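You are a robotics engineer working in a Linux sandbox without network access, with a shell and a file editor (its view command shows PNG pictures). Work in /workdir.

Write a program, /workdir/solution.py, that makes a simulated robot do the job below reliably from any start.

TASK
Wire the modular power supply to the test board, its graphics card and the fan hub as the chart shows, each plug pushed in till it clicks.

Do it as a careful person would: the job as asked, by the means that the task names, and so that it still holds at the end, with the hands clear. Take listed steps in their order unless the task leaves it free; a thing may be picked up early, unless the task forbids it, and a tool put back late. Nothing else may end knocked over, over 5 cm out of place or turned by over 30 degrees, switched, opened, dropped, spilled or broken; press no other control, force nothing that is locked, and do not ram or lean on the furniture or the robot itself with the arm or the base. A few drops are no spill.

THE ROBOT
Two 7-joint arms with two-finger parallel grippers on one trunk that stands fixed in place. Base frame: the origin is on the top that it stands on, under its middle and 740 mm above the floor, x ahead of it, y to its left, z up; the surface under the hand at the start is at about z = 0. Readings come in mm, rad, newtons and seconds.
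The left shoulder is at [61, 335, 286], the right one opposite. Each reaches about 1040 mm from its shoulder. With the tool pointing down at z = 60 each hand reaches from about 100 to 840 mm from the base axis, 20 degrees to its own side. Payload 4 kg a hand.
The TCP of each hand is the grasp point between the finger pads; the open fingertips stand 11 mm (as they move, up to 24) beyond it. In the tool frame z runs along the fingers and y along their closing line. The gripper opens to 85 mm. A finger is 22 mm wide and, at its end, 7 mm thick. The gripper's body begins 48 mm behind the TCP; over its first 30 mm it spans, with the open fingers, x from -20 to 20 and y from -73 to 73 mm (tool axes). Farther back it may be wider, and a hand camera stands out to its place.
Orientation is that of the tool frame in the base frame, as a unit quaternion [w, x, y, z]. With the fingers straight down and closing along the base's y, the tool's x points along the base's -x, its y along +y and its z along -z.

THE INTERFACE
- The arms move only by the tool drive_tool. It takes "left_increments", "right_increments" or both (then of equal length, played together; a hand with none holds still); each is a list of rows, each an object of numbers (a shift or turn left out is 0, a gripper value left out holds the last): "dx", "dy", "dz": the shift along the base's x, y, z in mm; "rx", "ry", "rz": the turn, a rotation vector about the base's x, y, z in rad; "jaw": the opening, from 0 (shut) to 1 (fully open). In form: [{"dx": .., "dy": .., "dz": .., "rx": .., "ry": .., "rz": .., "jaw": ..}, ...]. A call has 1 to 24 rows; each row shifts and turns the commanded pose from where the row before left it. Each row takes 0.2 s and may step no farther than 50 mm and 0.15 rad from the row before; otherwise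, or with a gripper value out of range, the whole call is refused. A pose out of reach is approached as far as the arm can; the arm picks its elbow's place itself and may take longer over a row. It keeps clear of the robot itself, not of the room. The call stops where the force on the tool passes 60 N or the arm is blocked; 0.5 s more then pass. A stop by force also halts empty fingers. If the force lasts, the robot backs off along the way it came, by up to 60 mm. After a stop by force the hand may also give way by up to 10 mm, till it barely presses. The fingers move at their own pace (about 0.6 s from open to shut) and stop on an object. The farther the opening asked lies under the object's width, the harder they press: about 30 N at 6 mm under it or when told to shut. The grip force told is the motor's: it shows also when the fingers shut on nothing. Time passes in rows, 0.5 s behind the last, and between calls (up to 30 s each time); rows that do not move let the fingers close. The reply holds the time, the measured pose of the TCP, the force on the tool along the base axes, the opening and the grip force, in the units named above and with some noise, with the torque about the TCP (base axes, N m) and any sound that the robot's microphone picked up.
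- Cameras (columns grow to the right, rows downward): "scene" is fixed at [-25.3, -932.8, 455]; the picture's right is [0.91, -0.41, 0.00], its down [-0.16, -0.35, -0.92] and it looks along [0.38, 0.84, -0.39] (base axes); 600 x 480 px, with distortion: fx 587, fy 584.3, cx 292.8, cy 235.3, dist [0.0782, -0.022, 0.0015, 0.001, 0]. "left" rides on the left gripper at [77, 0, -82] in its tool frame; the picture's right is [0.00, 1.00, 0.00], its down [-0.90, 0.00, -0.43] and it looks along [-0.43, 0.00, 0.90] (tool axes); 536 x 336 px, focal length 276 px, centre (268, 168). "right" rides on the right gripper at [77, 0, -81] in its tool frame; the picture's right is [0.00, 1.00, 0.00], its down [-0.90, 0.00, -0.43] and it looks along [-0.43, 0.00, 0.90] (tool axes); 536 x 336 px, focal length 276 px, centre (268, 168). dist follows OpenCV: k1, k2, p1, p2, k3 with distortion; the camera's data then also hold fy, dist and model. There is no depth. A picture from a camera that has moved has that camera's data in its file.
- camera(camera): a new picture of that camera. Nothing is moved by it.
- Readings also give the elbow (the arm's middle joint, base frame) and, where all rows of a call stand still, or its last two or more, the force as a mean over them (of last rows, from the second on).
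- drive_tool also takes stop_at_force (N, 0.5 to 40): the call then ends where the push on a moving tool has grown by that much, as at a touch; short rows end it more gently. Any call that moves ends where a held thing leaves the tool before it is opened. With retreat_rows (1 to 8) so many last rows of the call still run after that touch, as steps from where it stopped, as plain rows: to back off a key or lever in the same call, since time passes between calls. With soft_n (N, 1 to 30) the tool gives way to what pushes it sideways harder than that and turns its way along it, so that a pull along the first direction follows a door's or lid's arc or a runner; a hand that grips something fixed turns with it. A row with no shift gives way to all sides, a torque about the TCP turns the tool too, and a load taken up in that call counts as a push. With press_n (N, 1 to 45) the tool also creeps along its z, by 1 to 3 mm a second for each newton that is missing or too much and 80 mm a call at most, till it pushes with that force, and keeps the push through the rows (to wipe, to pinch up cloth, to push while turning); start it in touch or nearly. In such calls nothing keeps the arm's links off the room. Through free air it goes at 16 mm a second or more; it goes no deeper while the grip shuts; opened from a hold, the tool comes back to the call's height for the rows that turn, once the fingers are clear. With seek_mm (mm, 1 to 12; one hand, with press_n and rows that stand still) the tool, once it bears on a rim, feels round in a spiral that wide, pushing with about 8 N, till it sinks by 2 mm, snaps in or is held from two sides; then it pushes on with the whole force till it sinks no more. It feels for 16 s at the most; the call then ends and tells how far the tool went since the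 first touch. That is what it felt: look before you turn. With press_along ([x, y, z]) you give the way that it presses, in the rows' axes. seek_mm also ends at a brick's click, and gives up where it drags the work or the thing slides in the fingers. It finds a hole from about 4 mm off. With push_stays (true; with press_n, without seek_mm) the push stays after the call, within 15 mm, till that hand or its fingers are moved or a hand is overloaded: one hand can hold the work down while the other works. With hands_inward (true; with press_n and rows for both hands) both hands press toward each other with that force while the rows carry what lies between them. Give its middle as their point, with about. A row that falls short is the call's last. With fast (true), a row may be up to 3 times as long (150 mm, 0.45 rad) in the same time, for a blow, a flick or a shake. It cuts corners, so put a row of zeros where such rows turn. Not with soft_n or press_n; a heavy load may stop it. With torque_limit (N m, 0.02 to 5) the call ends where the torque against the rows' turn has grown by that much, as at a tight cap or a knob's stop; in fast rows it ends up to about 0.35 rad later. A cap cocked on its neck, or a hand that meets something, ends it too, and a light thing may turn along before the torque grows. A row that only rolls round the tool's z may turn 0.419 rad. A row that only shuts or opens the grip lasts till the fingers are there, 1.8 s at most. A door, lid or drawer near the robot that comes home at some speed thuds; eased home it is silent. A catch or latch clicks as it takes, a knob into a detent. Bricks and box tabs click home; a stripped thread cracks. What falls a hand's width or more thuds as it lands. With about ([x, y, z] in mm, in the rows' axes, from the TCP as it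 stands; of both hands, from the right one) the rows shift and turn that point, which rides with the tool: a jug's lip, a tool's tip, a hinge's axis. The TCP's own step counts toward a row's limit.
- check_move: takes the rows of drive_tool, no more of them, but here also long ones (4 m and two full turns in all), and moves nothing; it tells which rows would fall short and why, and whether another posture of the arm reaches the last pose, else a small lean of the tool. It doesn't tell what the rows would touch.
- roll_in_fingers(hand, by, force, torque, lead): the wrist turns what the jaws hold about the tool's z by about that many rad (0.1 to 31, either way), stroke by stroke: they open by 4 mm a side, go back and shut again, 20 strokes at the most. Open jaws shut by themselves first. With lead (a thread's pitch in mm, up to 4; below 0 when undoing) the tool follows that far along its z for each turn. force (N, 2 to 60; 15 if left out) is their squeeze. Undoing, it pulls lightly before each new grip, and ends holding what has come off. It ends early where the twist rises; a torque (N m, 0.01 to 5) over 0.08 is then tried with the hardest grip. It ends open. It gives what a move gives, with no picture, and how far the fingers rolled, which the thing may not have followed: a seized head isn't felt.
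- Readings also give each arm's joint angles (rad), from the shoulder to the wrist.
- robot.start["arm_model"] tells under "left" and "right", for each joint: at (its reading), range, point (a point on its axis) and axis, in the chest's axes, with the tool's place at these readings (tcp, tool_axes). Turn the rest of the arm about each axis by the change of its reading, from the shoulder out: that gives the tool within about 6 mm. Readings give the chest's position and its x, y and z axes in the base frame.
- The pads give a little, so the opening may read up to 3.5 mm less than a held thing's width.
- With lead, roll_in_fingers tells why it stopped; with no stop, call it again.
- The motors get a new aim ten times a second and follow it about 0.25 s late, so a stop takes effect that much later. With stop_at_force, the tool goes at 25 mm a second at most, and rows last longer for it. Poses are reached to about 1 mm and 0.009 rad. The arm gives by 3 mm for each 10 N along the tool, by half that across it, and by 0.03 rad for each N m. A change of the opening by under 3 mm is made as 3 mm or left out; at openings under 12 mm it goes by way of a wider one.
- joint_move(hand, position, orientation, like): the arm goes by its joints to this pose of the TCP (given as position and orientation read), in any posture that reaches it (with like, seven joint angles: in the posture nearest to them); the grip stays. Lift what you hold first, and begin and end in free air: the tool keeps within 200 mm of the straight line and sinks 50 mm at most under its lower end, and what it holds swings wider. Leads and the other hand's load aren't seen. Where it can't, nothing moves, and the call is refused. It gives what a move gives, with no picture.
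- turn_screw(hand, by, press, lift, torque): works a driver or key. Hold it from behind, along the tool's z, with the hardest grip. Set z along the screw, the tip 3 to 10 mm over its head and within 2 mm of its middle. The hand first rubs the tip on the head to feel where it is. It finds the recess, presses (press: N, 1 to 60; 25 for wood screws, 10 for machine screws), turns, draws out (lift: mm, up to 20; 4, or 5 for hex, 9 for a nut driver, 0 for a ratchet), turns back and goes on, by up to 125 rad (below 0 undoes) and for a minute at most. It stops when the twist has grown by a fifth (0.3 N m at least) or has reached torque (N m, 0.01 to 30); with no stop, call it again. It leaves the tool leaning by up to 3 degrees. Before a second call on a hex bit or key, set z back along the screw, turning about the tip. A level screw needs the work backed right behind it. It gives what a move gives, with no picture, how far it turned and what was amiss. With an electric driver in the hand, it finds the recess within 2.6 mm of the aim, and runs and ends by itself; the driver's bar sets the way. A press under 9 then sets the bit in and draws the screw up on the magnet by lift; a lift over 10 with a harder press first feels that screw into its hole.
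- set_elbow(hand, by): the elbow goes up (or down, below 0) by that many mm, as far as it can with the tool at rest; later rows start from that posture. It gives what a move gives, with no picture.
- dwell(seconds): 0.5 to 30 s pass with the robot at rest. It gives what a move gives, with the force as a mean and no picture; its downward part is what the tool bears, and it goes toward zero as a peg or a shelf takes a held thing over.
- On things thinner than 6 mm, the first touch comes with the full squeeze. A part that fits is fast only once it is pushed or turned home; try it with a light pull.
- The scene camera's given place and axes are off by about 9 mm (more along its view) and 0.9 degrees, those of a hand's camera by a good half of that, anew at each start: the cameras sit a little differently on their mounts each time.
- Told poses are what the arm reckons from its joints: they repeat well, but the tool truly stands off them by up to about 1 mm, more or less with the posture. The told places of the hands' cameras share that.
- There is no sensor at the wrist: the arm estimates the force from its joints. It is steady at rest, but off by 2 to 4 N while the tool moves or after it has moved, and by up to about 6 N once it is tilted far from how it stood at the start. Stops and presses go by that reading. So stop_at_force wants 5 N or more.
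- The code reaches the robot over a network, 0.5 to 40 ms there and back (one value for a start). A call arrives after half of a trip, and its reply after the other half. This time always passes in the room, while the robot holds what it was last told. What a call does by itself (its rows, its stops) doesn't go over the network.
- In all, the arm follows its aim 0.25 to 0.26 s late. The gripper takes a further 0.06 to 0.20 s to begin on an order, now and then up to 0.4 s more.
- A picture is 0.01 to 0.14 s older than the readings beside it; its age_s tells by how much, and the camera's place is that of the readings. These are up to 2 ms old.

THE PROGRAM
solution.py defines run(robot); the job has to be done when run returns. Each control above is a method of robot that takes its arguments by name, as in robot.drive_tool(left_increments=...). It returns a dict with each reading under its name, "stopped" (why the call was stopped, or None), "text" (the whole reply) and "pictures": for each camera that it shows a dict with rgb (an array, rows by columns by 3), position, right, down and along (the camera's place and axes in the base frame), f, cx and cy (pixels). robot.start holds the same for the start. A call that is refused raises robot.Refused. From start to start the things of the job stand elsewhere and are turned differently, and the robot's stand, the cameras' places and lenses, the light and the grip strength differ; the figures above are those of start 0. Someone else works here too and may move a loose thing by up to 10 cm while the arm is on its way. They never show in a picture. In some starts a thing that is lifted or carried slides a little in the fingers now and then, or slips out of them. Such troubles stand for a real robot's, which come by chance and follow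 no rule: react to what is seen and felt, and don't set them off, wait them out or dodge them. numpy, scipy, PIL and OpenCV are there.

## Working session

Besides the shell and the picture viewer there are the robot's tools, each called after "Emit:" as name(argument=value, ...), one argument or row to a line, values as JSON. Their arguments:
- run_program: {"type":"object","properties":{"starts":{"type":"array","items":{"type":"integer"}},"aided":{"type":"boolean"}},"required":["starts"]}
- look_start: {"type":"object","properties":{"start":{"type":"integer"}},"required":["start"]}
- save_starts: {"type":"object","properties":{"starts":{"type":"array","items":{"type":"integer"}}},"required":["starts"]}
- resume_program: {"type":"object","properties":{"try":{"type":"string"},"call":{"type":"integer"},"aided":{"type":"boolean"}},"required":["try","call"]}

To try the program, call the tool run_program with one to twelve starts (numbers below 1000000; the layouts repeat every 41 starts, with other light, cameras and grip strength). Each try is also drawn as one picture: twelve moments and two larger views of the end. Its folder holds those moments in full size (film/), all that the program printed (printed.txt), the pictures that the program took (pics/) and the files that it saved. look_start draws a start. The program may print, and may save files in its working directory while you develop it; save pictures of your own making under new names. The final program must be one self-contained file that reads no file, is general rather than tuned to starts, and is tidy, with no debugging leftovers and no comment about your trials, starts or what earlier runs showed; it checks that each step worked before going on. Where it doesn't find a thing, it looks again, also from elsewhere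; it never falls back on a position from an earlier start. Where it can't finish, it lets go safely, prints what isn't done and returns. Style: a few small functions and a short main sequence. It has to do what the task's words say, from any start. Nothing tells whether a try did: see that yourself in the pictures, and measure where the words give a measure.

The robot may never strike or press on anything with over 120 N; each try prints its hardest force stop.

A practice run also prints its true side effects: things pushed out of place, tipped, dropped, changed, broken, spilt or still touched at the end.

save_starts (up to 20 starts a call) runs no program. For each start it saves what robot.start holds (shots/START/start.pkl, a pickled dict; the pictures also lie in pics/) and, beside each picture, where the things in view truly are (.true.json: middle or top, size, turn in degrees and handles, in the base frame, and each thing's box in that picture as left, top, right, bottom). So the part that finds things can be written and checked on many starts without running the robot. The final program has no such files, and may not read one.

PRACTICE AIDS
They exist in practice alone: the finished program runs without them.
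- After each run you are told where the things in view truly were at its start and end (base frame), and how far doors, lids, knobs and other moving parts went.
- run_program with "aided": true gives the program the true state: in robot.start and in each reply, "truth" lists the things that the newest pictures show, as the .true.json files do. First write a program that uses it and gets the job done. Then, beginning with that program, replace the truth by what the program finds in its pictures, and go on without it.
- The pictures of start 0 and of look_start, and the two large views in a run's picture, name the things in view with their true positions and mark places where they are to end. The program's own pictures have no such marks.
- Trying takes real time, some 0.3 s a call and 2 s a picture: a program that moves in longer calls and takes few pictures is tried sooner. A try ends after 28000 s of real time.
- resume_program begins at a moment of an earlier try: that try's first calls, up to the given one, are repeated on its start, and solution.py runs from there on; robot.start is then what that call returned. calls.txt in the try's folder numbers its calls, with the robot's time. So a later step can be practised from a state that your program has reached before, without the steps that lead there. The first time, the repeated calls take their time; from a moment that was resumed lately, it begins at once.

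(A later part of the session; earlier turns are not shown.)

```bash
cd /workdir && cat p7_plan.py
```

```text
# ---------------------------------------------------------------- choosing grips and ways

PLAY = 7
HALF_TURN = pose(axes=turn('z', 180))


def leaning(lean, roll=0):
    """A tool that points down at a plug's latch, leant towards its lead and rolled about it."""
    return pose(axes=turn('XYX', roll, -lean, 180))


def finger_points(width):
    """Points on the fingers, both shut on that width and open around it."""
    pad = [(x, y, z) for x in (-11, -5.5, 0, 5.5, 11) for y in (0.5, PLAY + 7) for z in (0, 7, 16, 27)]
    link = [(x * side, PLAY + y, z) for side in (-1, 1) for x, y, z in ((8, 15, 9), (8, 15, 22), (14, 22, 38), (14, 0, 38), (14, 24, 52))]
    return np.array([(x, side * (width / 2 + y), tip(width) - z) for x, y, z in pad + link for side in (-1, 1)])


def grip_table(colour, kind):
    """Tool poses in a plug's frame that hold it by the sides of its body, by the sides of its nose, or flat by its nose and latch."""
    half, nose, stiff = WIDTH[colour] / 2, NOSE[colour], colour == 'black'
    (rear, fore), high, width, frame = {'body': ((-13, 0), 5, 2 * half, pose()), 'nose': ((2, 9.5), nose, 2 * half - 2.8, pose()),
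                                         'flat': ((2, 8), 3.5, nose + 8.6, pose([0, 0, 4.3 - nose / 2], turn('x', 90)))}[kind]
    face = np.mgrid[rear + 0.25:fore:0.5, 0:1, -high + 0.25:high:0.5].reshape(3, -1).T
    spared, table = np.mgrid[-28:2.1, 0:1, -high - 1:high + 1.1].reshape(3, -1).T, []
    for lean, aside, deep in itertools.product(range(-180, 180, 10), np.arange(-10.5, 11, 1.5), range(10)):
        G = ahead((rear + fore) / 2) @ leaning(lean) @ pose([aside, 0, deep - tip(width)])
        under = lambda points, rim: ((np.abs((local := apply(inv(G), points))[:, 0]) < 11 - rim) & (local[:, 2] < tip(width) - rim)).sum() / 4
        area = under(face, 0.6)
        if area > 15 and (kind == 'body' or not under(spared, 0)):
            weak = (40 + 30 * stiff) / np.sqrt(area) + abs(aside) / 20 + 12 * stiff * max(0, 1 - abs(lean - 90) / 35)
            front = apply(G, [(x, 0, tip(width)) for x in span(11)])[:, 0].max()
            table.append(Record(pose=frame @ G, width=width, kind=kind, lean=lean, weak=weak, front=front))
    return table


GRIPS = {(colour, kind): grip_table(colour, kind) for colour in WIDTH for kind in ('body', 'nose', 'flat')}


def lead_grips(colour, P, lead, k):
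    """Grips on the k-th point of the lead of a plug at P."""
    way, width = unit(lead[k - 1] - lead[k + 1]), WIRE[colour]
    side = unit(np.cross(UP, way))
    frame = inv(P) @ pose(lead[k], np.c_[way, side, np.cross(way, side)])
    return [Record(pose=frame @ leaning(lean, roll) @ pose([0, 0, deep - tip(width)]), width=width, kind='lead', lean=lean, weak=10 + k / 2 + 16 / deep + abs(roll) / 20)
            for lean in range(-45, 46, 15) for roll in (-40, -20, 0, 20, 40) for deep in (2, 4, 7, 11)]


def grip_costs(cell, grips, P, margin=0.4):
    """How badly each grip points or crowds the things around a plug at P."""
    tools, costs = P @ np.array([grip.pose for grip in grips]), np.full(len(grips), float(BLOCKED))
    some = tools[:, 2, 2] < margin / 20 - 0.32
    fingers = apply(tools[some], finger_points(grips[0].width))
    gaps = cell.clearance(fingers).min(1)
    costs[some] = crowding(gaps - margin, 4) / 3 + BLOCKED * (gaps < margin) + 3 * (1 + tools[some, 2, 2])
    if grips[0].kind == 'lead':
        costs[some] += 3 * crowding(cell.clearance(fingers, table=False).min(1), 12)
    return costs


def blinds(grip):
    """Whether the hand's camera, with this grip, cannot see both the plug's nose and the socket before it."""
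    x, _, z = apply(grip, [77., 0, -82])
    return not 22 < abs(np.degrees(np.arctan2(-x, z)) % 360 - 90) < 85


def best_grips(cell, grips, *poses):
    """For each lean the grip that does best at all these poses of the plug, with the camera on either side."""
    costs, best = sum(grip_costs(cell, grips, P) for P in poses) + [grip.weak for grip in grips], {}
    for k in np.argsort(costs)[:(costs < BLOCKED).sum()]:
        best.setdefault(grips[k].lean, k)
    return [Record(**{**vars(grips[k]), 'pose': G, 'cost': costs[k] + 7 * (grips[k].kind == 'body' and blinds(G))})
            for k in list(best.values())[:10] for G in (grips[k].pose, grips[k].pose @ HALF_TURN)]


def rolled(P, offset, play):
    """The poses that jaws can roll a plug into by at most `play` degrees, if they meet its sides or, with an offset of 90 degrees, its faces."""
    roll = (np.degrees(np.arctan2(P[2, 1], P[2, 2])) + offset + 90) % 180 - 90
    if abs(P[2, 0]) > 0.85:
        return [P]
    return [P @ pose(axes=turn('x', jaws - roll)) for jaws in 3 * np.unique(np.round(np.clip([-18, 0, 18, roll * (abs(roll) > 18)], roll - play, roll + play) / 3)) if abs(jaws) < 62]


def route(cell, start, goal):
    """Plug poses from a start to a goal, over the things and the leads between them."""
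    for height in range(min(55 + 20 * len(cell.seated), 135), 220, 25):
        a, b = (raised(P, max(0, height - P[2, 3])) for P in (start, goal))
        if cell.clearance(np.linspace(a[:3, 3], b[:3, 3], 20)).min() > 30:
            break
    return np.array([P for P, after in ((a, start), (b, goal)) if P[2, 3] > after[2, 3] + 5] + [goal])


def approach(cell, P, socket):
    return np.array([P, *route(cell, P, socket @ ahead(-32)), socket])


def strain(job, poses):
    """A cost for plug poses that would pull at the lead's other end, given that the lead needs room to bend."""
    if job.anchor is None:
        return np.zeros(len(poses))
    bend = 7.5 * WIRE[job.colour]
    return crowding(LEAD[job.colour] + 10 - 2 * bend - norm(apply(poses, [-bend, 0, 0]) - apply(job.anchor, [-bend, 0, 0]), axis=-1), 70)


def poised(tool, gap):
    """Where a hand comes from to take something that lies: partly from behind and mostly from above."""
    return pose(gap * unit([0, 0, 2.] - tool[:3, 2])) @ tool


def hands_apart(grip, takes):
    """The gaps between a hand with this grip on a plug and the other hand with each of those."""
    tools = inv(grip.pose) @ np.array([take.pose for take in takes])
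    balls, fingers = apply(tools, HAND_BALLS[:, :3]), apply(tools, finger_points(takes[0].width))
    gaps = norm(balls[:, :, None] - HAND_BALLS[:, :3], axis=-1) - HAND_BALLS[:, 3:] - HAND_BALLS[:, 3]
    return np.min([gaps.min((1, 2)) / 2, *(parts_gap(fingers, hand_parts(grip.width + play)).min(1) for play in (0, 2 * PLAY))], 0)


def socket_grips(cell, job):
    """The grips that suit the job's socket, each with the effort that it takes either arm to bring it there.

    Some stay far back on the plug, to leave room for another hand. The stiff black lead gives way towards the latch's far side only."""
    grips = [grip for grip in GRIPS[job.colour, 'body'] if job.colour != 'black' or grip.lean <= 90]
    takes = {take.pose.tobytes(): take for limit in (30, -2, -5) for take in best_grips(cell, [grip for grip in grips if grip.front < limit], job.socket)}
    way = approach(cell, job.socket @ ahead(-32), job.socket)[-3:]
    for take in takes.values():
        take.efforts = {arm: arm.plan(way @ take.pose, None, [arm.other.rest])[0] for arm in cell.arms}
    return list(takes.values())


def take_costs(job, taker, grip):
    """What it costs an arm to take a plug that is held by this grip with each of the grips that suit the socket."""
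    gaps = hands_apart(grip, job.takes)
    costs = [take.cost + take.efforts[taker] / (1 + (take.efforts[taker] < BLOCKED)) for take in job.takes]
    return costs + crowding(gaps - 1.5, 4) / 2 + BLOCKED * ((gaps < 1.5) | (grip.kind in ('body', 'lead')))


def standoff(tool):
    """Where a hand waits before it takes a plug from the other one."""
    return tool @ pose([22, 0, -60])


def plan_direct(job, arm, grip, P, q):
    """The cost of taking the held plug from P straight into the socket."""
    cost = grip_costs(arm.cell, [grip], job.socket @ ahead(-3), -3)[0]
    if grip.kind != 'body' or cost >= BLOCKED:
        return BLOCKED
    return cost + arm.plan(between(*approach(arm.cell, P, job.socket) @ grip.pose), q, [arm.other.rest])[0]


def plan_handover(job, giver, grip, P, q, tries=20):
    """The best place and grip for the other hand to take the plug over and bring it to the socket."""
    cell, taker, n = giver.cell, giver.other, 30000
    takes, best = take_costs(job, taker, grip), Record(cost=BLOCKED)
    if takes.min() >= BLOCKED:
        return best
    which = random.choice(np.flatnonzero(takes < BLOCKED), n)
    twists = Rot.from_rotvec(random.normal(size=(n, 3)) * random.uniform(0.3, 1.3, (n, 1))) * Rot.from_rotvec(random.random((n, 1)) * change(P, job.socket)[1])
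    places = pose((P[:3, 3] + job.socket[:3, 3]) / 2 * [1, 1, 0] + random.uniform([-160, -200, 90], [120, 200, 220], (n, 3)), twists.as_matrix() @ P[:3, :3])
    gives, tools = places @ grip.pose, places @ np.array([take.pose for take in job.takes])[which]
    detour = (angle(places, P) + angle(places, job.socket) - angle(P, job.socket)) * WIRE[job.colour]
    costs = (takes[which] + detour / 3 + BLOCKED * (detour > 24) + strain(job, places)
             + sum(norm(places[:, :3, 3] - T[:3, 3], axis=1) for T in (P, job.socket)) / 100 + 2 * angle(P, job.socket)
             + 8 * (np.maximum(gives[:, 2, 2] + 0.7, 0) + np.maximum(tools[:, 2, 2] + 0.7, 0) + np.abs(tools[:, 2, 1]) / 2) + 6 * (tools[:, 2, 0] < 0))
    wrists = [apply(T, [0, 0, -HAND]) for T in (gives, tools)]
    costs += crowding((wrists[1] - wrists[0])[:, 1] * taker.side, 250) + sum(arm.stretch(wrist) for arm, wrist in zip((giver, taker), wrists))
    few = np.argsort(costs)[:3000]
    costs[few] += crowding(cell.clearance(places[few, :3, 3]) - 45, 50)
    for k in few[np.argsort(costs[few] + giver.roughly(gives[few]) + taker.roughly(standoff(tools[few])))[:tries]]:
        cost, chain = giver.plan(between(P @ grip.pose, *route(cell, P, places[k]) @ grip.pose), q, [taker.rest])
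        if costs[k] + cost < best.cost:
            path = [standoff(tools[k]), tools[k]] + between(*approach(cell, places[k], job.socket) @ job.takes[which[k]].pose)
            more, postures = taker.plan(path, None, [chain[-1], chain[-1], giver.rest])
            if costs[k] + cost + more < best.cost:
                best = Record(cost=costs[k] + cost + more, place=places[k], tool=tools[k], posture=postures[0])
    return best


def choose_take(job, giver):
    """The grip with which the waiting hand can best take the plug, as it now sits in the other one, and bring it to the socket."""
    taker, P = giver.other, giver.plug
    costs = take_costs(job, taker, giver.grip) + [15 * angle(P @ take.pose, taker.tool) for take in job.takes]
    for k in np.argsort(costs)[:min(8, (costs < BLOCKED).sum())]:
        there, onward = between(taker.tool, P @ job.takes[k].pose), between(*approach(giver.cell, P, job.socket) @ job.takes[k].pose)
        if taker.plan(there + onward, taker.joints, [giver.joints] * len(there) + [giver.rest])[0] < BLOCKED:
            return job.takes[k]
    raise Trouble('the plug has turned in the fingers')


def clutter(views, points):
    """The share of points that something loose lies on."""
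    evidence, seen = np.array([view.glance('wire', points.reshape(-1, 3), 0) for view in views]).transpose(1, 0, 2)
    return np.clip(np.where(seen, evidence, 0.3).min(0), 0, 1).reshape(points.shape[:-1]).mean(-1)


def holds(cell, job, plug, views):
    """The ways to hold a plug: what the grip is for, the plug's pose once it is held, and the grips."""
    for P in rolled(plug, 90, 30):
        yield 'handover', P, best_grips(cell, GRIPS[job.colour, 'flat'], P)
    for P in rolled(plug, 0, 75 * NOSE[job.colour] / WIDTH[job.colour] * (job.colour != 'black')):
        yield 'socket', P, best_grips(cell, GRIPS[job.colour, 'body'], P, job.socket)
        yield 'handover', P, best_grips(cell, GRIPS[job.colour, 'nose'], P)
        yield 'table', P, best_grips(cell, GRIPS[job.colour, 'body'], P)[:6]
    lead = trace(cell, job.colour, views, plug)
    for k in range(1, len(lead) - 1):
        yield 'table', plug, best_grips(cell, lead_grips(job.colour, plug, lead, k), plug)[:8]


def pick_options(cell, job, plug, views):
    """The grips on a plug that either arm can reach, with their costs."""
    for use, P, grips in holds(cell, job, plug, views):
        onward = approach(cell, P, job.socket) if use == 'socket' else np.array([P, raised(P, 80)])
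        for grip, arm in itertools.product(grips, cell.arms):
            tool = P @ grip.pose
            later = take_costs(job, arm.other, grip).min() if use == 'handover' else 0
            if later + arm.roughly(tool[None])[0] < BLOCKED:
                effort, chain = arm.plan([poised(tool, 60), tool] + between(*onward @ grip.pose), None, [arm.other.rest])
                landing = [(x, side * (grip.width / 2 + y), tip(grip.width)) for x in (-10, -5, 0, 5, 10) for y in (4, 9, 14) for side in (-1, 1)]
                cost = (grip.cost + 40 * clutter(views, apply(tool, landing)) + norm(change(plug, job.socket)[0]) / 8 + 25 * angle(P, plug)
                        + (use == 'socket') * (20 + WIDTH[job.colour] / 2) * abs(P[2, 0] - job.socket[2, 0])
                        + sum(3 + 10 * (angle(T, tool) < 0.15) + 6 * (norm(change(T, tool)[0]) < 15) for kind, T in job.tried if kind == grip.kind))
                if effort < BLOCKED:
                    yield Record(use=use, cost=cost, effort=effort, later=later, arm=arm, grip=grip, plug=plug, held=P, postures=chain)


def plan_pick(cell, job, plugs, views):
    """Which plug to take, with which hand, grip and posture."""
    options, best = [option for plug in plugs for option in pick_options(cell, job, plug, views)], Record(total=np.inf)
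    options.sort(key=lambda option: option.cost + option.effort + option.later)
    for (use, extra), arm in itertools.product((('socket', 0), ('handover', 0), ('table', 85)), cell.arms):
        for option in [option for option in options if option.use == use and option.arm is arm][:5]:
            if option.cost + option.later + extra < best.total:
                start = (job, arm, option.grip, option.held, option.postures[1])
                onward = 10 * (arm.side * job.home[1] < 0) if use == 'table' else plan_direct(*start) if use == 'socket' else plan_handover(*start).cost
                option.total = option.cost + option.effort / 2 + extra + onward
                print('  option', use, arm.name, option.grip.kind, option.grip.lean, option.grip.pose[:3, 0].round(1), round(option.grip.pose[0, 3]), round(option.cost, 1), round(option.effort, 1), round(option.total, 1))  # dbg
                best = min(best, option, key=lambda option: option.total)
    if not options:
        raise Trouble(f'no hand can get at the {job.colour} plug')
    return best


def retake_costs(job, cell, places):
    """A rough cost of taking a plug from each place again, even if it comes to lie a little turned.

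    For an upright socket it is taken by its nose, and best by the arm that its latch is to face."""
    level = pose(places[:, :3, 3] * [1, 1, 0] + [0, 0, 5.3], turn('z', np.degrees(np.arctan2(places[:, 1, 0], places[:, 0, 0]))))
    roomiest, upright = level[cell.clearance(level[:, :3, 3], table=False).argmax()], job.socket[2, 0] < -0.5
    grips = best_grips(cell, GRIPS[job.colour, 'nose'], roomiest) if upright else best_grips(cell, GRIPS[job.colour, 'body'], roomiest, job.socket)
    costs = [np.full(len(level), 70)]
    for grip in grips[:12]:
        turned = [level @ pose(axes=turn('z', yaw)) for yaw in (0, -8, 12)]
        fingers = [grip_costs(cell, [grip] * len(P), P) for P in turned]
        for arm in cell.arms:
            exact, *others = [arm.roughly(P @ grip.pose) + cost for P, cost in zip(turned, fingers)]
            onward = 40 * max(0, -arm.side * job.socket[1, 2]) if upright else arm.roughly((job.socket @ grip.pose)[None])
            costs.append(exact + np.minimum(others, 30).sum(0) / 3 + onward + grip.cost / 2)
    return np.min(costs, 0) + 2 * angle(level, job.socket)


def plan_lay_down(job, arm):
    """Tool poses that bring the held plug to a free place on the table, where it is easy to take again.

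    A stiff lead lets it lie only where it points away from the hinge, the point at which the lead bends."""
    cell, P, n = arm.cell, arm.plug, 30000
    tilts = random.uniform([0, -20, -180], [360, 50, 180], (n, 3)) * np.c_[np.ones(n), np.repeat(random.random((n, 1)) < 0.5, 2, 1)]
    places = pose(random.uniform(np.clip(P[:3, 3] - 280, [130, -540, 0], [600, 540, 0]), np.clip(P[:3, 3] + 280, [130, -540, 0], [600, 540, 0]), (n, 3)), turn('ZYX', *tilts.T))
    places[:, 2, 3] += 2 - apply(places, np.r_[CORNERS[job.colour], apply(arm.grip.pose, finger_points(arm.grip.width))])[..., 2].min(1)
    costs = (angle(places, P) * (WIRE[job.colour] / 6) ** 2 + norm(places[:, :3, 3] - job.home, axis=1) / 60 + 2 * strain(job, places) + 10 * norm(places[:, 2, :3] - UP, axis=1)
             + 10 * np.maximum((places @ arm.grip.pose)[:, 2, 2] + 0.7, 0) + 4 * crowding(cell.clearance(places[:, :3, 3], table=False) - 30, 50))
    sway = (places[:, :3, 3] - job.hinge) * [1, 1, 0]
    costs += (WIRE[job.colour] / 6) ** 4 * (norm(places[:, :3, 0] - unit(sway), axis=1) + np.maximum(1 - norm(sway, axis=1) / 90, 0))
    places, costs = places[np.argsort(costs)[:1200]], np.sort(costs)[:1200]
    around = places[:, None, :3, 3] * [1, 1, 0] + np.mgrid[-45:46:15, -45:46:15, 3:4].reshape(3, -1).T
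    costs += 50 * clutter(job.views, around) + arm.roughly(raised(places @ arm.grip.pose, 40)) + retake_costs(job, cell, places) / (1 + (job.colour != 'black'))
    ways = [np.array([*route(cell, P, raised(places[k], 15)), places[k]]) @ arm.grip.pose for k in np.argsort(costs)[:12]]
    efforts = [arm.plan(between(arm.tool, *way), arm.joints)[0] for way in ways]
    return ways[np.argmin(np.sort(costs)[:12] + efforts)]
```

```bash
cd /workdir && cat p3_vision.py p4_things.py
```

```text
# ---------------------------------------------------------------- seeing

# Log ratios red/green and blue/green and log brightness, each against the mat: means, then spreads.
COLOURS = {'black': ([0.3, -0.1, -1.1], [0.13, 0.08, 0.35]), 'blue': ([-0.08, 0.43, -0.8], [0.16, 0.12, 0.4]),
           'white': ([0.3, -0.16, 0.0], [0.09, 0.06, 0.33]), 'red': ([1.35, -0.1, -1.1], [0.3, 0.13, 0.45]),
           'yellow': ([0.55, -0.8, -0.2], [0.15, 0.25, 0.45]), 'green': ([-0.05, -0.5, -0.4], [0.15, 0.13, 0.35]),
           'mat': ([0, 0, -0.2], [0.05, 0.04, 0.4]), 'wire': None, 'any': ([0, 0, 0], [9, 9, 9])}


def box(colour, x, y, z):
    return Record(colour=colour, low=np.array([min(x), min(y), min(z)], float), high=np.array([max(x), max(y), max(z)], float))


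def ray_hits(origin, ways, part):
    """How many times its own length each ray goes till it enters a box; infinite where it misses."""
    ways = 1 / (ways + np.float32(1e-9))
    a, b = (part.low - origin).astype('f') * ways, (part.high - origin).astype('f') * ways
    near, far = np.minimum(a, b), np.maximum(a, b)
    near, far = np.maximum(np.maximum(near[..., 0], near[..., 1]), near[..., 2]), np.minimum(np.minimum(far[..., 0], far[..., 1]), far[..., 2])
    return np.where((near < far) & (near > 0), near, np.inf)


class Shape:
    """A thing made of boxes, sampled along the rims of its faces and all over them, as far as `reach` from its origin."""

    def __init__(self, parts, step, reach=np.inf):
        self.parts, self.colours = parts, sorted({part.colour for part in parts})
        rows = []
        for part, (k, i, j), side in itertools.product(parts, ((0, 1, 2), (1, 2, 0), (2, 0, 1)), (0, 1)):
            size, e = part.high - part.low, np.eye(3)
            corner, normal = part.low + side * size * e[k], (2 * side - 1) * e[k]
            spread = lambda axis, gap: (np.arange(n := int(np.ceil(size[axis] / gap))) + 0.5)[:, None] / n * size * e[axis]
            tail = lambda along, area: [*along, *normal, area, self.colours.index(part.colour)]
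            for a, b in ((i, j), (j, i)):
                line = spread(a, step)
                rows += [[*(corner + p + end * size * e[b]), *tail(size * e[a] / len(line), 0)] for p in line for end in (0, 1)]
            if part.colour != 'any':
                grid = (spread(i, 1.3 * step)[:, None] + spread(j, 1.3 * step)).reshape(-1, 3)
                rows += [[*(corner + p), *tail([0, 0, 0], size[i] * size[j] / len(grid))] for p in grid]
        rows = np.array(rows, 'f')
        rows = rows[norm(rows[:, :3], axis=1) < reach]
        rows = rows[np.all([box_gap(rows[:, :3] + 0.1 * rows[:, 6:9], part.low, part.high) > -0.01 for part in parts], 0)]
        self.points, self.along, self.normals, self.areas, self.layers = rows[:, :3], rows[:, 3:6], rows[:, 6:9], rows[:, 9], rows[:, 10]
        self.middle = self.points.mean(0)

    def facing(self, eyes):
        """How squarely each sample is seen from each eye; zero where it is turned away or hidden."""
        ways = (self.points - eyes[:, None]).astype('f')
        clear = np.all([ray_hits(eyes[:, None], ways, part) > 0.999 for part in self.parts], 0)
        return np.maximum(-(unit(ways) * self.normals).sum(-1), 0) * clear


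class View:
    """A picture, ready for shapes to be held against it. `known` lists the poses and boxes of what else is in it."""

    def __init__(self, picture, camera, tint, known=()):
        self.picture, self.camera, self.tint, self.maps = picture, camera, tint, (None,)
        self.focus, self.centre = picture['f'], (picture['cx'], picture['cy'])
        image = cv2.GaussianBlur(picture['rgb'].astype('f'), (0, 0), 0.7)
        self.tones = tones(image) - np.r_[tint, 0].astype('f')
        mat = norm(self.tones[..., :2], axis=-1) < 0.1
        self.tones[..., 2] -= np.median(self.tones[..., 2][mat]) if mat.mean() > 0.04 else np.percentile(self.tones[..., 2], 75)
        dx, dy = cv2.Scharr(image, -1, 1, 0) / 32, cv2.Scharr(image, -1, 0, 1) / 32
        edges = np.dstack([(dy * dy - dx * dx).mean(2), -2 * (dx * dy).mean(2)])
        self.edges = edges / (cv2.dilate(norm(edges, axis=2), np.ones((5, 5))) + (1 + 0.015 * image.mean(2)) ** 2)[..., None]
        v, u = np.mgrid[0.5:mat.shape[0]:2, 0.5:mat.shape[1]:2]
        rays = np.dstack([(u - self.centre[0]) / self.focus, (v - self.centre[1]) / self.focus, np.ones_like(u)]) @ camera[:3, :3].T
        depth, behind = np.full(u.shape, 1e4, 'f'), np.full(u.shape, -1, np.int8)
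        for T, parts in known:
            eye, ways = apply(inv(T), camera[:3, 3]), (rays @ T[:3, :3]).astype('f')
            for part in parts:
                hits = ray_hits(eye, ways, part)
                behind[hits < depth] = list(COLOURS).index(part.colour)
                depth = np.minimum(depth, hits)
        self.depth, self.behind = (grid.repeat(2, 0).repeat(2, 1) for grid in (depth, behind))

    def among(self, known, correction=pose()):
        return View(self.picture, correction @ self.camera, self.tint, known)

    def likeness(self, colour):
        mean, spread = np.array(COLOURS[colour], 'f')
        return np.tanh(2 - (self.tones - mean) ** 2 @ spread ** -2 / 3)

    def evidence(self, colour):
        """From -1 to 1, how much each pixel speaks for a new thing of that colour. A known thing that may look so explains it away."""
        if colour == 'wire':
            return -self.likeness('mat') * (self.behind < 0)
        if isinstance(colour, tuple):
            return np.max([self.likeness(strand) for strand in colour], 0)
        explained = np.isin(self.behind, [list(COLOURS).index(name) for name in (colour, 'any')])
        return np.minimum(self.likeness(colour), 1 - explained).astype('f')

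    def glance(self, colour, points, blur):
        """The evidence for a colour around points, and which of them are in sight."""
        x, y, z = apply(inv(self.camera), points).T
        u, v = (np.round(k / np.maximum(z, 1) * self.focus + centre).astype(int) for k, centre in zip((x, y), self.centre))
        inside = (u >= 0) & (u < self.depth.shape[1]) & (v >= 0) & (v < self.depth.shape[0]) & (z > 1)
        seen = self.layers([colour], round(blur * self.focus / np.median(z[inside]) if inside.any() else 0, 1))[v * inside, u * inside]
        return seen[:, 2], inside & (z < seen[:, 3] + 3)

    def layers(self, colours, blur):
        """Blurred maps of edges, colour and depth, one under the other for the colours."""
        if self.maps[0] != (colours, blur):
            soft = lambda image: cv2.GaussianBlur(image, (0, 0), blur) if blur else image
            edges = soft(self.edges) * np.float32(np.hypot(1, blur))
            self.maps = (colours, blur), np.vstack([np.dstack([edges, soft(self.evidence(colour)), self.depth]) for colour in colours])
        return self.maps[1]

    def score(self, shape, poses, blur):
        """How well the shape matches at groups of near poses (groups, n, 4, 4): by edges, by colour, and the most these could be."""
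        local = (inv(self.camera) @ poses).astype('f')
        facing = shape.facing(inv(local[:, 0])[:, :3, 3])
        used = facing.any(0) | (np.arange(len(shape.areas)) == 0)
        facing, areas, layers = facing[:, None, used], shape.areas[used], shape.layers[used]
        x, y, z = np.moveaxis(local[..., :3, :3] @ shape.points[used].T + local[..., :3, 3:], 2, 0)
        tx, ty, tz = np.moveaxis(local[..., :3, :3] @ shape.along[used].T, 2, 0)
        far = np.median(z)
        z = np.maximum(z, 1)
        x, y = x / z, y / z
        tx, ty = tx - x * tz, ty - y * tz
        u, v = x * self.focus + self.centre[0], y * self.focus + self.centre[1]
        height, width = self.depth.shape
        pixels = round(2 * blur * self.focus / max(far, 60)) / 2
        maps = self.layers(shape.colours, pixels)
        seen = cv2.remap(maps, u.reshape(-1, len(areas)), (v + layers * height).reshape(-1, len(areas)), cv2.INTER_LINEAR).reshape(*u.shape, 4)
        shown = (u > 0) & (u < width - 1) & (v > 0) & (v < height - 1) & (z < seen[..., 3] + 3)
        length = np.sqrt(tx * tx + ty * ty) + np.float32(1e-6)
        rims, faces = shown * np.minimum(5 * facing, 1), shown * facing * areas
        return np.stack([(rims * (seen[..., 0] * (tx * tx - ty * ty) + seen[..., 1] * 2 * tx * ty) / length).sum(-1), (faces * seen[..., 2]).sum(-1),
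                         (rims * length).sum(-1), faces.sum(-1)])


def told(picture):
    return pose(picture['position'], np.stack([picture[k] for k in ('right', 'down', 'along')], 1))


def tones(image):
    red, green, blue = np.moveaxis(np.log(image + np.float32(6)), -1, 0)
    return np.dstack([red - green, blue - green, green])


def mat_tint(rgb):
    """The commonest colour in a picture of the mat."""
    ratios = tones(cv2.blur(rgb.astype('f'), (5, 5)))[..., :2].reshape(-1, 2)[::7]
    ratios = ratios[ratios[:, 1] - ratios[:, 0] > np.median(ratios[:, 1] - ratios[:, 0])]
    return np.median(ratios, 0)


def nudge(steps, pivot):
    """Poses that shift by steps[..., :3] and turn by steps[..., 3:] degrees about a pivot."""
    axes = Rot.from_rotvec(steps[..., 3:].reshape(-1, 3), degrees=True).as_matrix().reshape(*steps.shape[:-1], 3, 3)
    return pose(steps[..., :3] + pivot - axes @ pivot, axes)


def fit(shape, views, seeds, spread, blurs, penalty=lambda poses: 0, most=16, keep=1):
    """Climbs from seed poses to those where the shape matches best, by ever smaller random steps, one round for each blur."""
    seeds, spread = np.reshape(seeds, (-1, 4, 4)), np.array(spread, float)

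    def worth(poses, blur, weights=(1, 0.15, 0, 0)):
        return np.tensordot(weights, sum(view.score(shape, poses, blur) for view in views), 1) - penalty(poses)
    counts = np.geomspace(min(len(seeds), most), min(keep, len(seeds)), len(blurs)).round().astype(int)
    for blur, count in zip(blurs, counts):
        if count < len(seeds):
            seeds = seeds[np.argsort(-worth(seeds[:, None], blur)[:, 0])[:count]]
        steps = random.normal(size=(count, int(np.clip(400 / count, 12, 60)), 6)) * spread * (blur + 0.15)
        steps = np.concatenate([0 * steps[:, :1], steps, -steps], 1)
        ranks = np.argsort(np.argsort(-worth(seeds[:, None] @ nudge(steps, shape.middle), blur)))
        weights = 0.6 ** (ranks * 25 / steps.shape[1])
        seeds = seeds @ nudge((weights[..., None] * steps).sum(1) / weights.sum(1)[:, None], shape.middle)
    worths = worth(seeds[:, None], 0, (1, 0.3, -0.2, 0))[:, 0]  # In the end, edges that are due but missing count against a pose.
    return seeds[np.argsort(-worths)], np.sort(worths)[::-1]


def fading(first, rounds):
    return np.geomspace(first + 0.1, 0.1, rounds) - 0.1


def straying(expected, spread, views=()):
    """A penalty on poses for lying off an expected one, whose doubt is `spread` (mm and degrees along its axes).

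    A single view tells little of distance, so a shift along its line of sight counts much more."""
    sight = 5 / max(spread[:3]) * unit(apply(inv(expected), views[0].camera[:3, 3])) if len(views) == 1 else np.zeros(3)

    def penalty(poses):
        off = inv(expected) @ poses
        spin = Rot.from_matrix(off[..., :3, :3].reshape(-1, 3, 3)).as_rotvec(degrees=True).reshape(*off.shape[:-2], 3)
        return ((np.concatenate([off[..., :3, 3], spin], -1) / spread) ** 2).sum(-1) + (off[..., :3, 3] @ sight) ** 2
    return penalty


# ---------------------------------------------------------------- the things of the job

WIDTH = {'black': 52.4, 'blue': 22.6, 'white': 18.8, 'red': 14.6}
LEAD = {'black': 335, 'blue': 335, 'white': 430, 'red': 430}
WIRE = {'black': 12, 'blue': 6, 'white': 8, 'red': 7}
STRANDS = {'black': ('red', 'yellow'), 'blue': ('blue',), 'white': ('yellow',), 'red': ('red',)}
NOSE = {'black': 3.9, 'blue': 2.2, 'white': 3.9, 'red': 3.9}


def span(half):
    return -half, half


def pads(width):
    return [box('any', span(11), side * (width / 2 + np.array(layer)), (tip(width) - 37.2, tip(width)))
            for side in (-1, 1) for layer in ((0.15, 1.6), (1.6, 6.75))]


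def hand_parts(width):
    links = [box('any', span(x), (side * width / 2, side * (width / 2 + y)), (-60, tip(width) - z))
             for side in (-1, 1) for x, y, z in ((8, 15, 8), (14, 24, 37))]
    return pads(width) + links + [box('any', span(14), span(73), (-80, -32)), box('any', span(40), span(45), (-300, -75))]


def plug_parts(colour):
    half = WIDTH[colour] / 2
    pins = [y + np.array(span(1.7)) for y in (-7.7, -2.6, 2.6, 7.7)] if colour == 'blue' else [span(half - 1.35)]
    return [box(colour, (-13.2, 0), span(half), span(5)), box(colour, (-13.6, 7), span(2.9), (7.4, 8.6)), box('wire', (-34, -13.2), span(2), span(2)),
            *[box(colour, (0, 9.8), y, span(NOSE[colour] - 0.15)) for y in pins]]


def socket_parts(colour):
    half, high = WIDTH[colour] / 2 + 0.5, NOSE[colour] + 1.8
    return [box(colour, (0, 13), span(half), span(high)), box('any', (-0.05, 0), span(half - 1.5), span(high - 1.5)),
            box('yellow', (1.5, 4.1), span(3.1), (high, high + 1.4))]


def carried(T, parts):
    """Boxes moved by a pose that turns by right angles only."""
    return [box(part.colour, *apply(T, [part.low, part.high]).T) for part in parts]


def upright(x, y, z, lug):
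    return pose([x, y, z], turn('ZY', lug, 90))


# Each fixture with its place on the bench, as seen from the power supply; its largest parts come first.
FIXTURES = {
    'power supply': Record(
        place=pose([0, 0, 0]),
        sockets={'black': pose([-83.3, 35.3, 30]), 'blue': pose([-83.3, -40.8, 30]), 'white': pose([-83.3, 35.3, 63.8]), 'red': pose([-83.3, -40.8, 63.8])},
        parts=[box('black', span(70), span(74.5), (0, 85))]),
    'test board': Record(
        place=pose([-151, 215.5, 0]),
        sockets={'black': upright(36, -76.3, 32.5, -90), 'white': upright(101, 44.5, 32.5, 0), 'red': upright(-59.5, -60.6, 116.5, 180)},
        parts=[box('white', span(127.5), span(101.6), (0, 8)), box('black', span(114), span(88), (8, 19.5)), box('black', (-70, -53), (-80.5, 60), (26, 103.4)),
               box('any', (-34, 98), (-45.4, -41.6), (19.5, 51.5)), box('black', (-5, 65), (-28, 42), (19.5, 58.6)), box('any', (-53, -51), (-80.5, 95), (19.5, 104.6)),
               box('any', (-72, -52), (95, 96.5), (19.5, 105)), box('any', (-20, 60), (68, 96), (19.5, 50)), box('white', (85, 100), (72, 92), (19.5, 46))]),
    'fan hub': Record(
        place=pose([-241, 0, 0]),
        sockets={'blue': upright(6, 0, 26, 0)},
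        parts=[box('black', span(21.2), span(35.2), (0, 12)), box('green', span(19), span(33), (12, 13)), box('white', span(11.5), span(57.5), (0, 2))]
        + [box('white', (-15.3, -10.9), (y - 5, y + 5), (13, 18.6)) for y in (-24, -8, 8, 24)]),
}
BENCH = [part for fixture in FIXTURES.values() for part in carried(fixture.place, fixture.parts[:3])]
for fixture in FIXTURES.values():
    fixture.parts += [part for colour, T in fixture.sockets.items() for part in carried(T, socket_parts(colour))]
BLACK_LOOP = [box('any', (-172, -142), (35, 70), (30, 60)), box('any', (-170, -138), (70, 180), (42, 90)), box('any', (-156, -108), (130, 180), (60, 124))]
WALLS = [box('any', (230, 400), span(2000), (0, 2000)), box('any', span(2000), (730, 900), (0, 2000))]
CHART, CHART_LEAN = [box('any', (0, 100), span(235), (0, 305))], pose(axes=turn('y', 29))
CHART_FOOT = [box('white', (0, 14), span(210), (0, 0.5)), box('mat', (-14, 0), span(210), (0, 0.4))]
UNSEEN = [box('any', (120, 800), span(800), (0, 125)), box('any', (400, 800), (-150, 800), (0, 270)), box('any', (590, 800), span(800), (0, 2000)),
          box('any', span(800), (480, 800), (0, 2000))]
```

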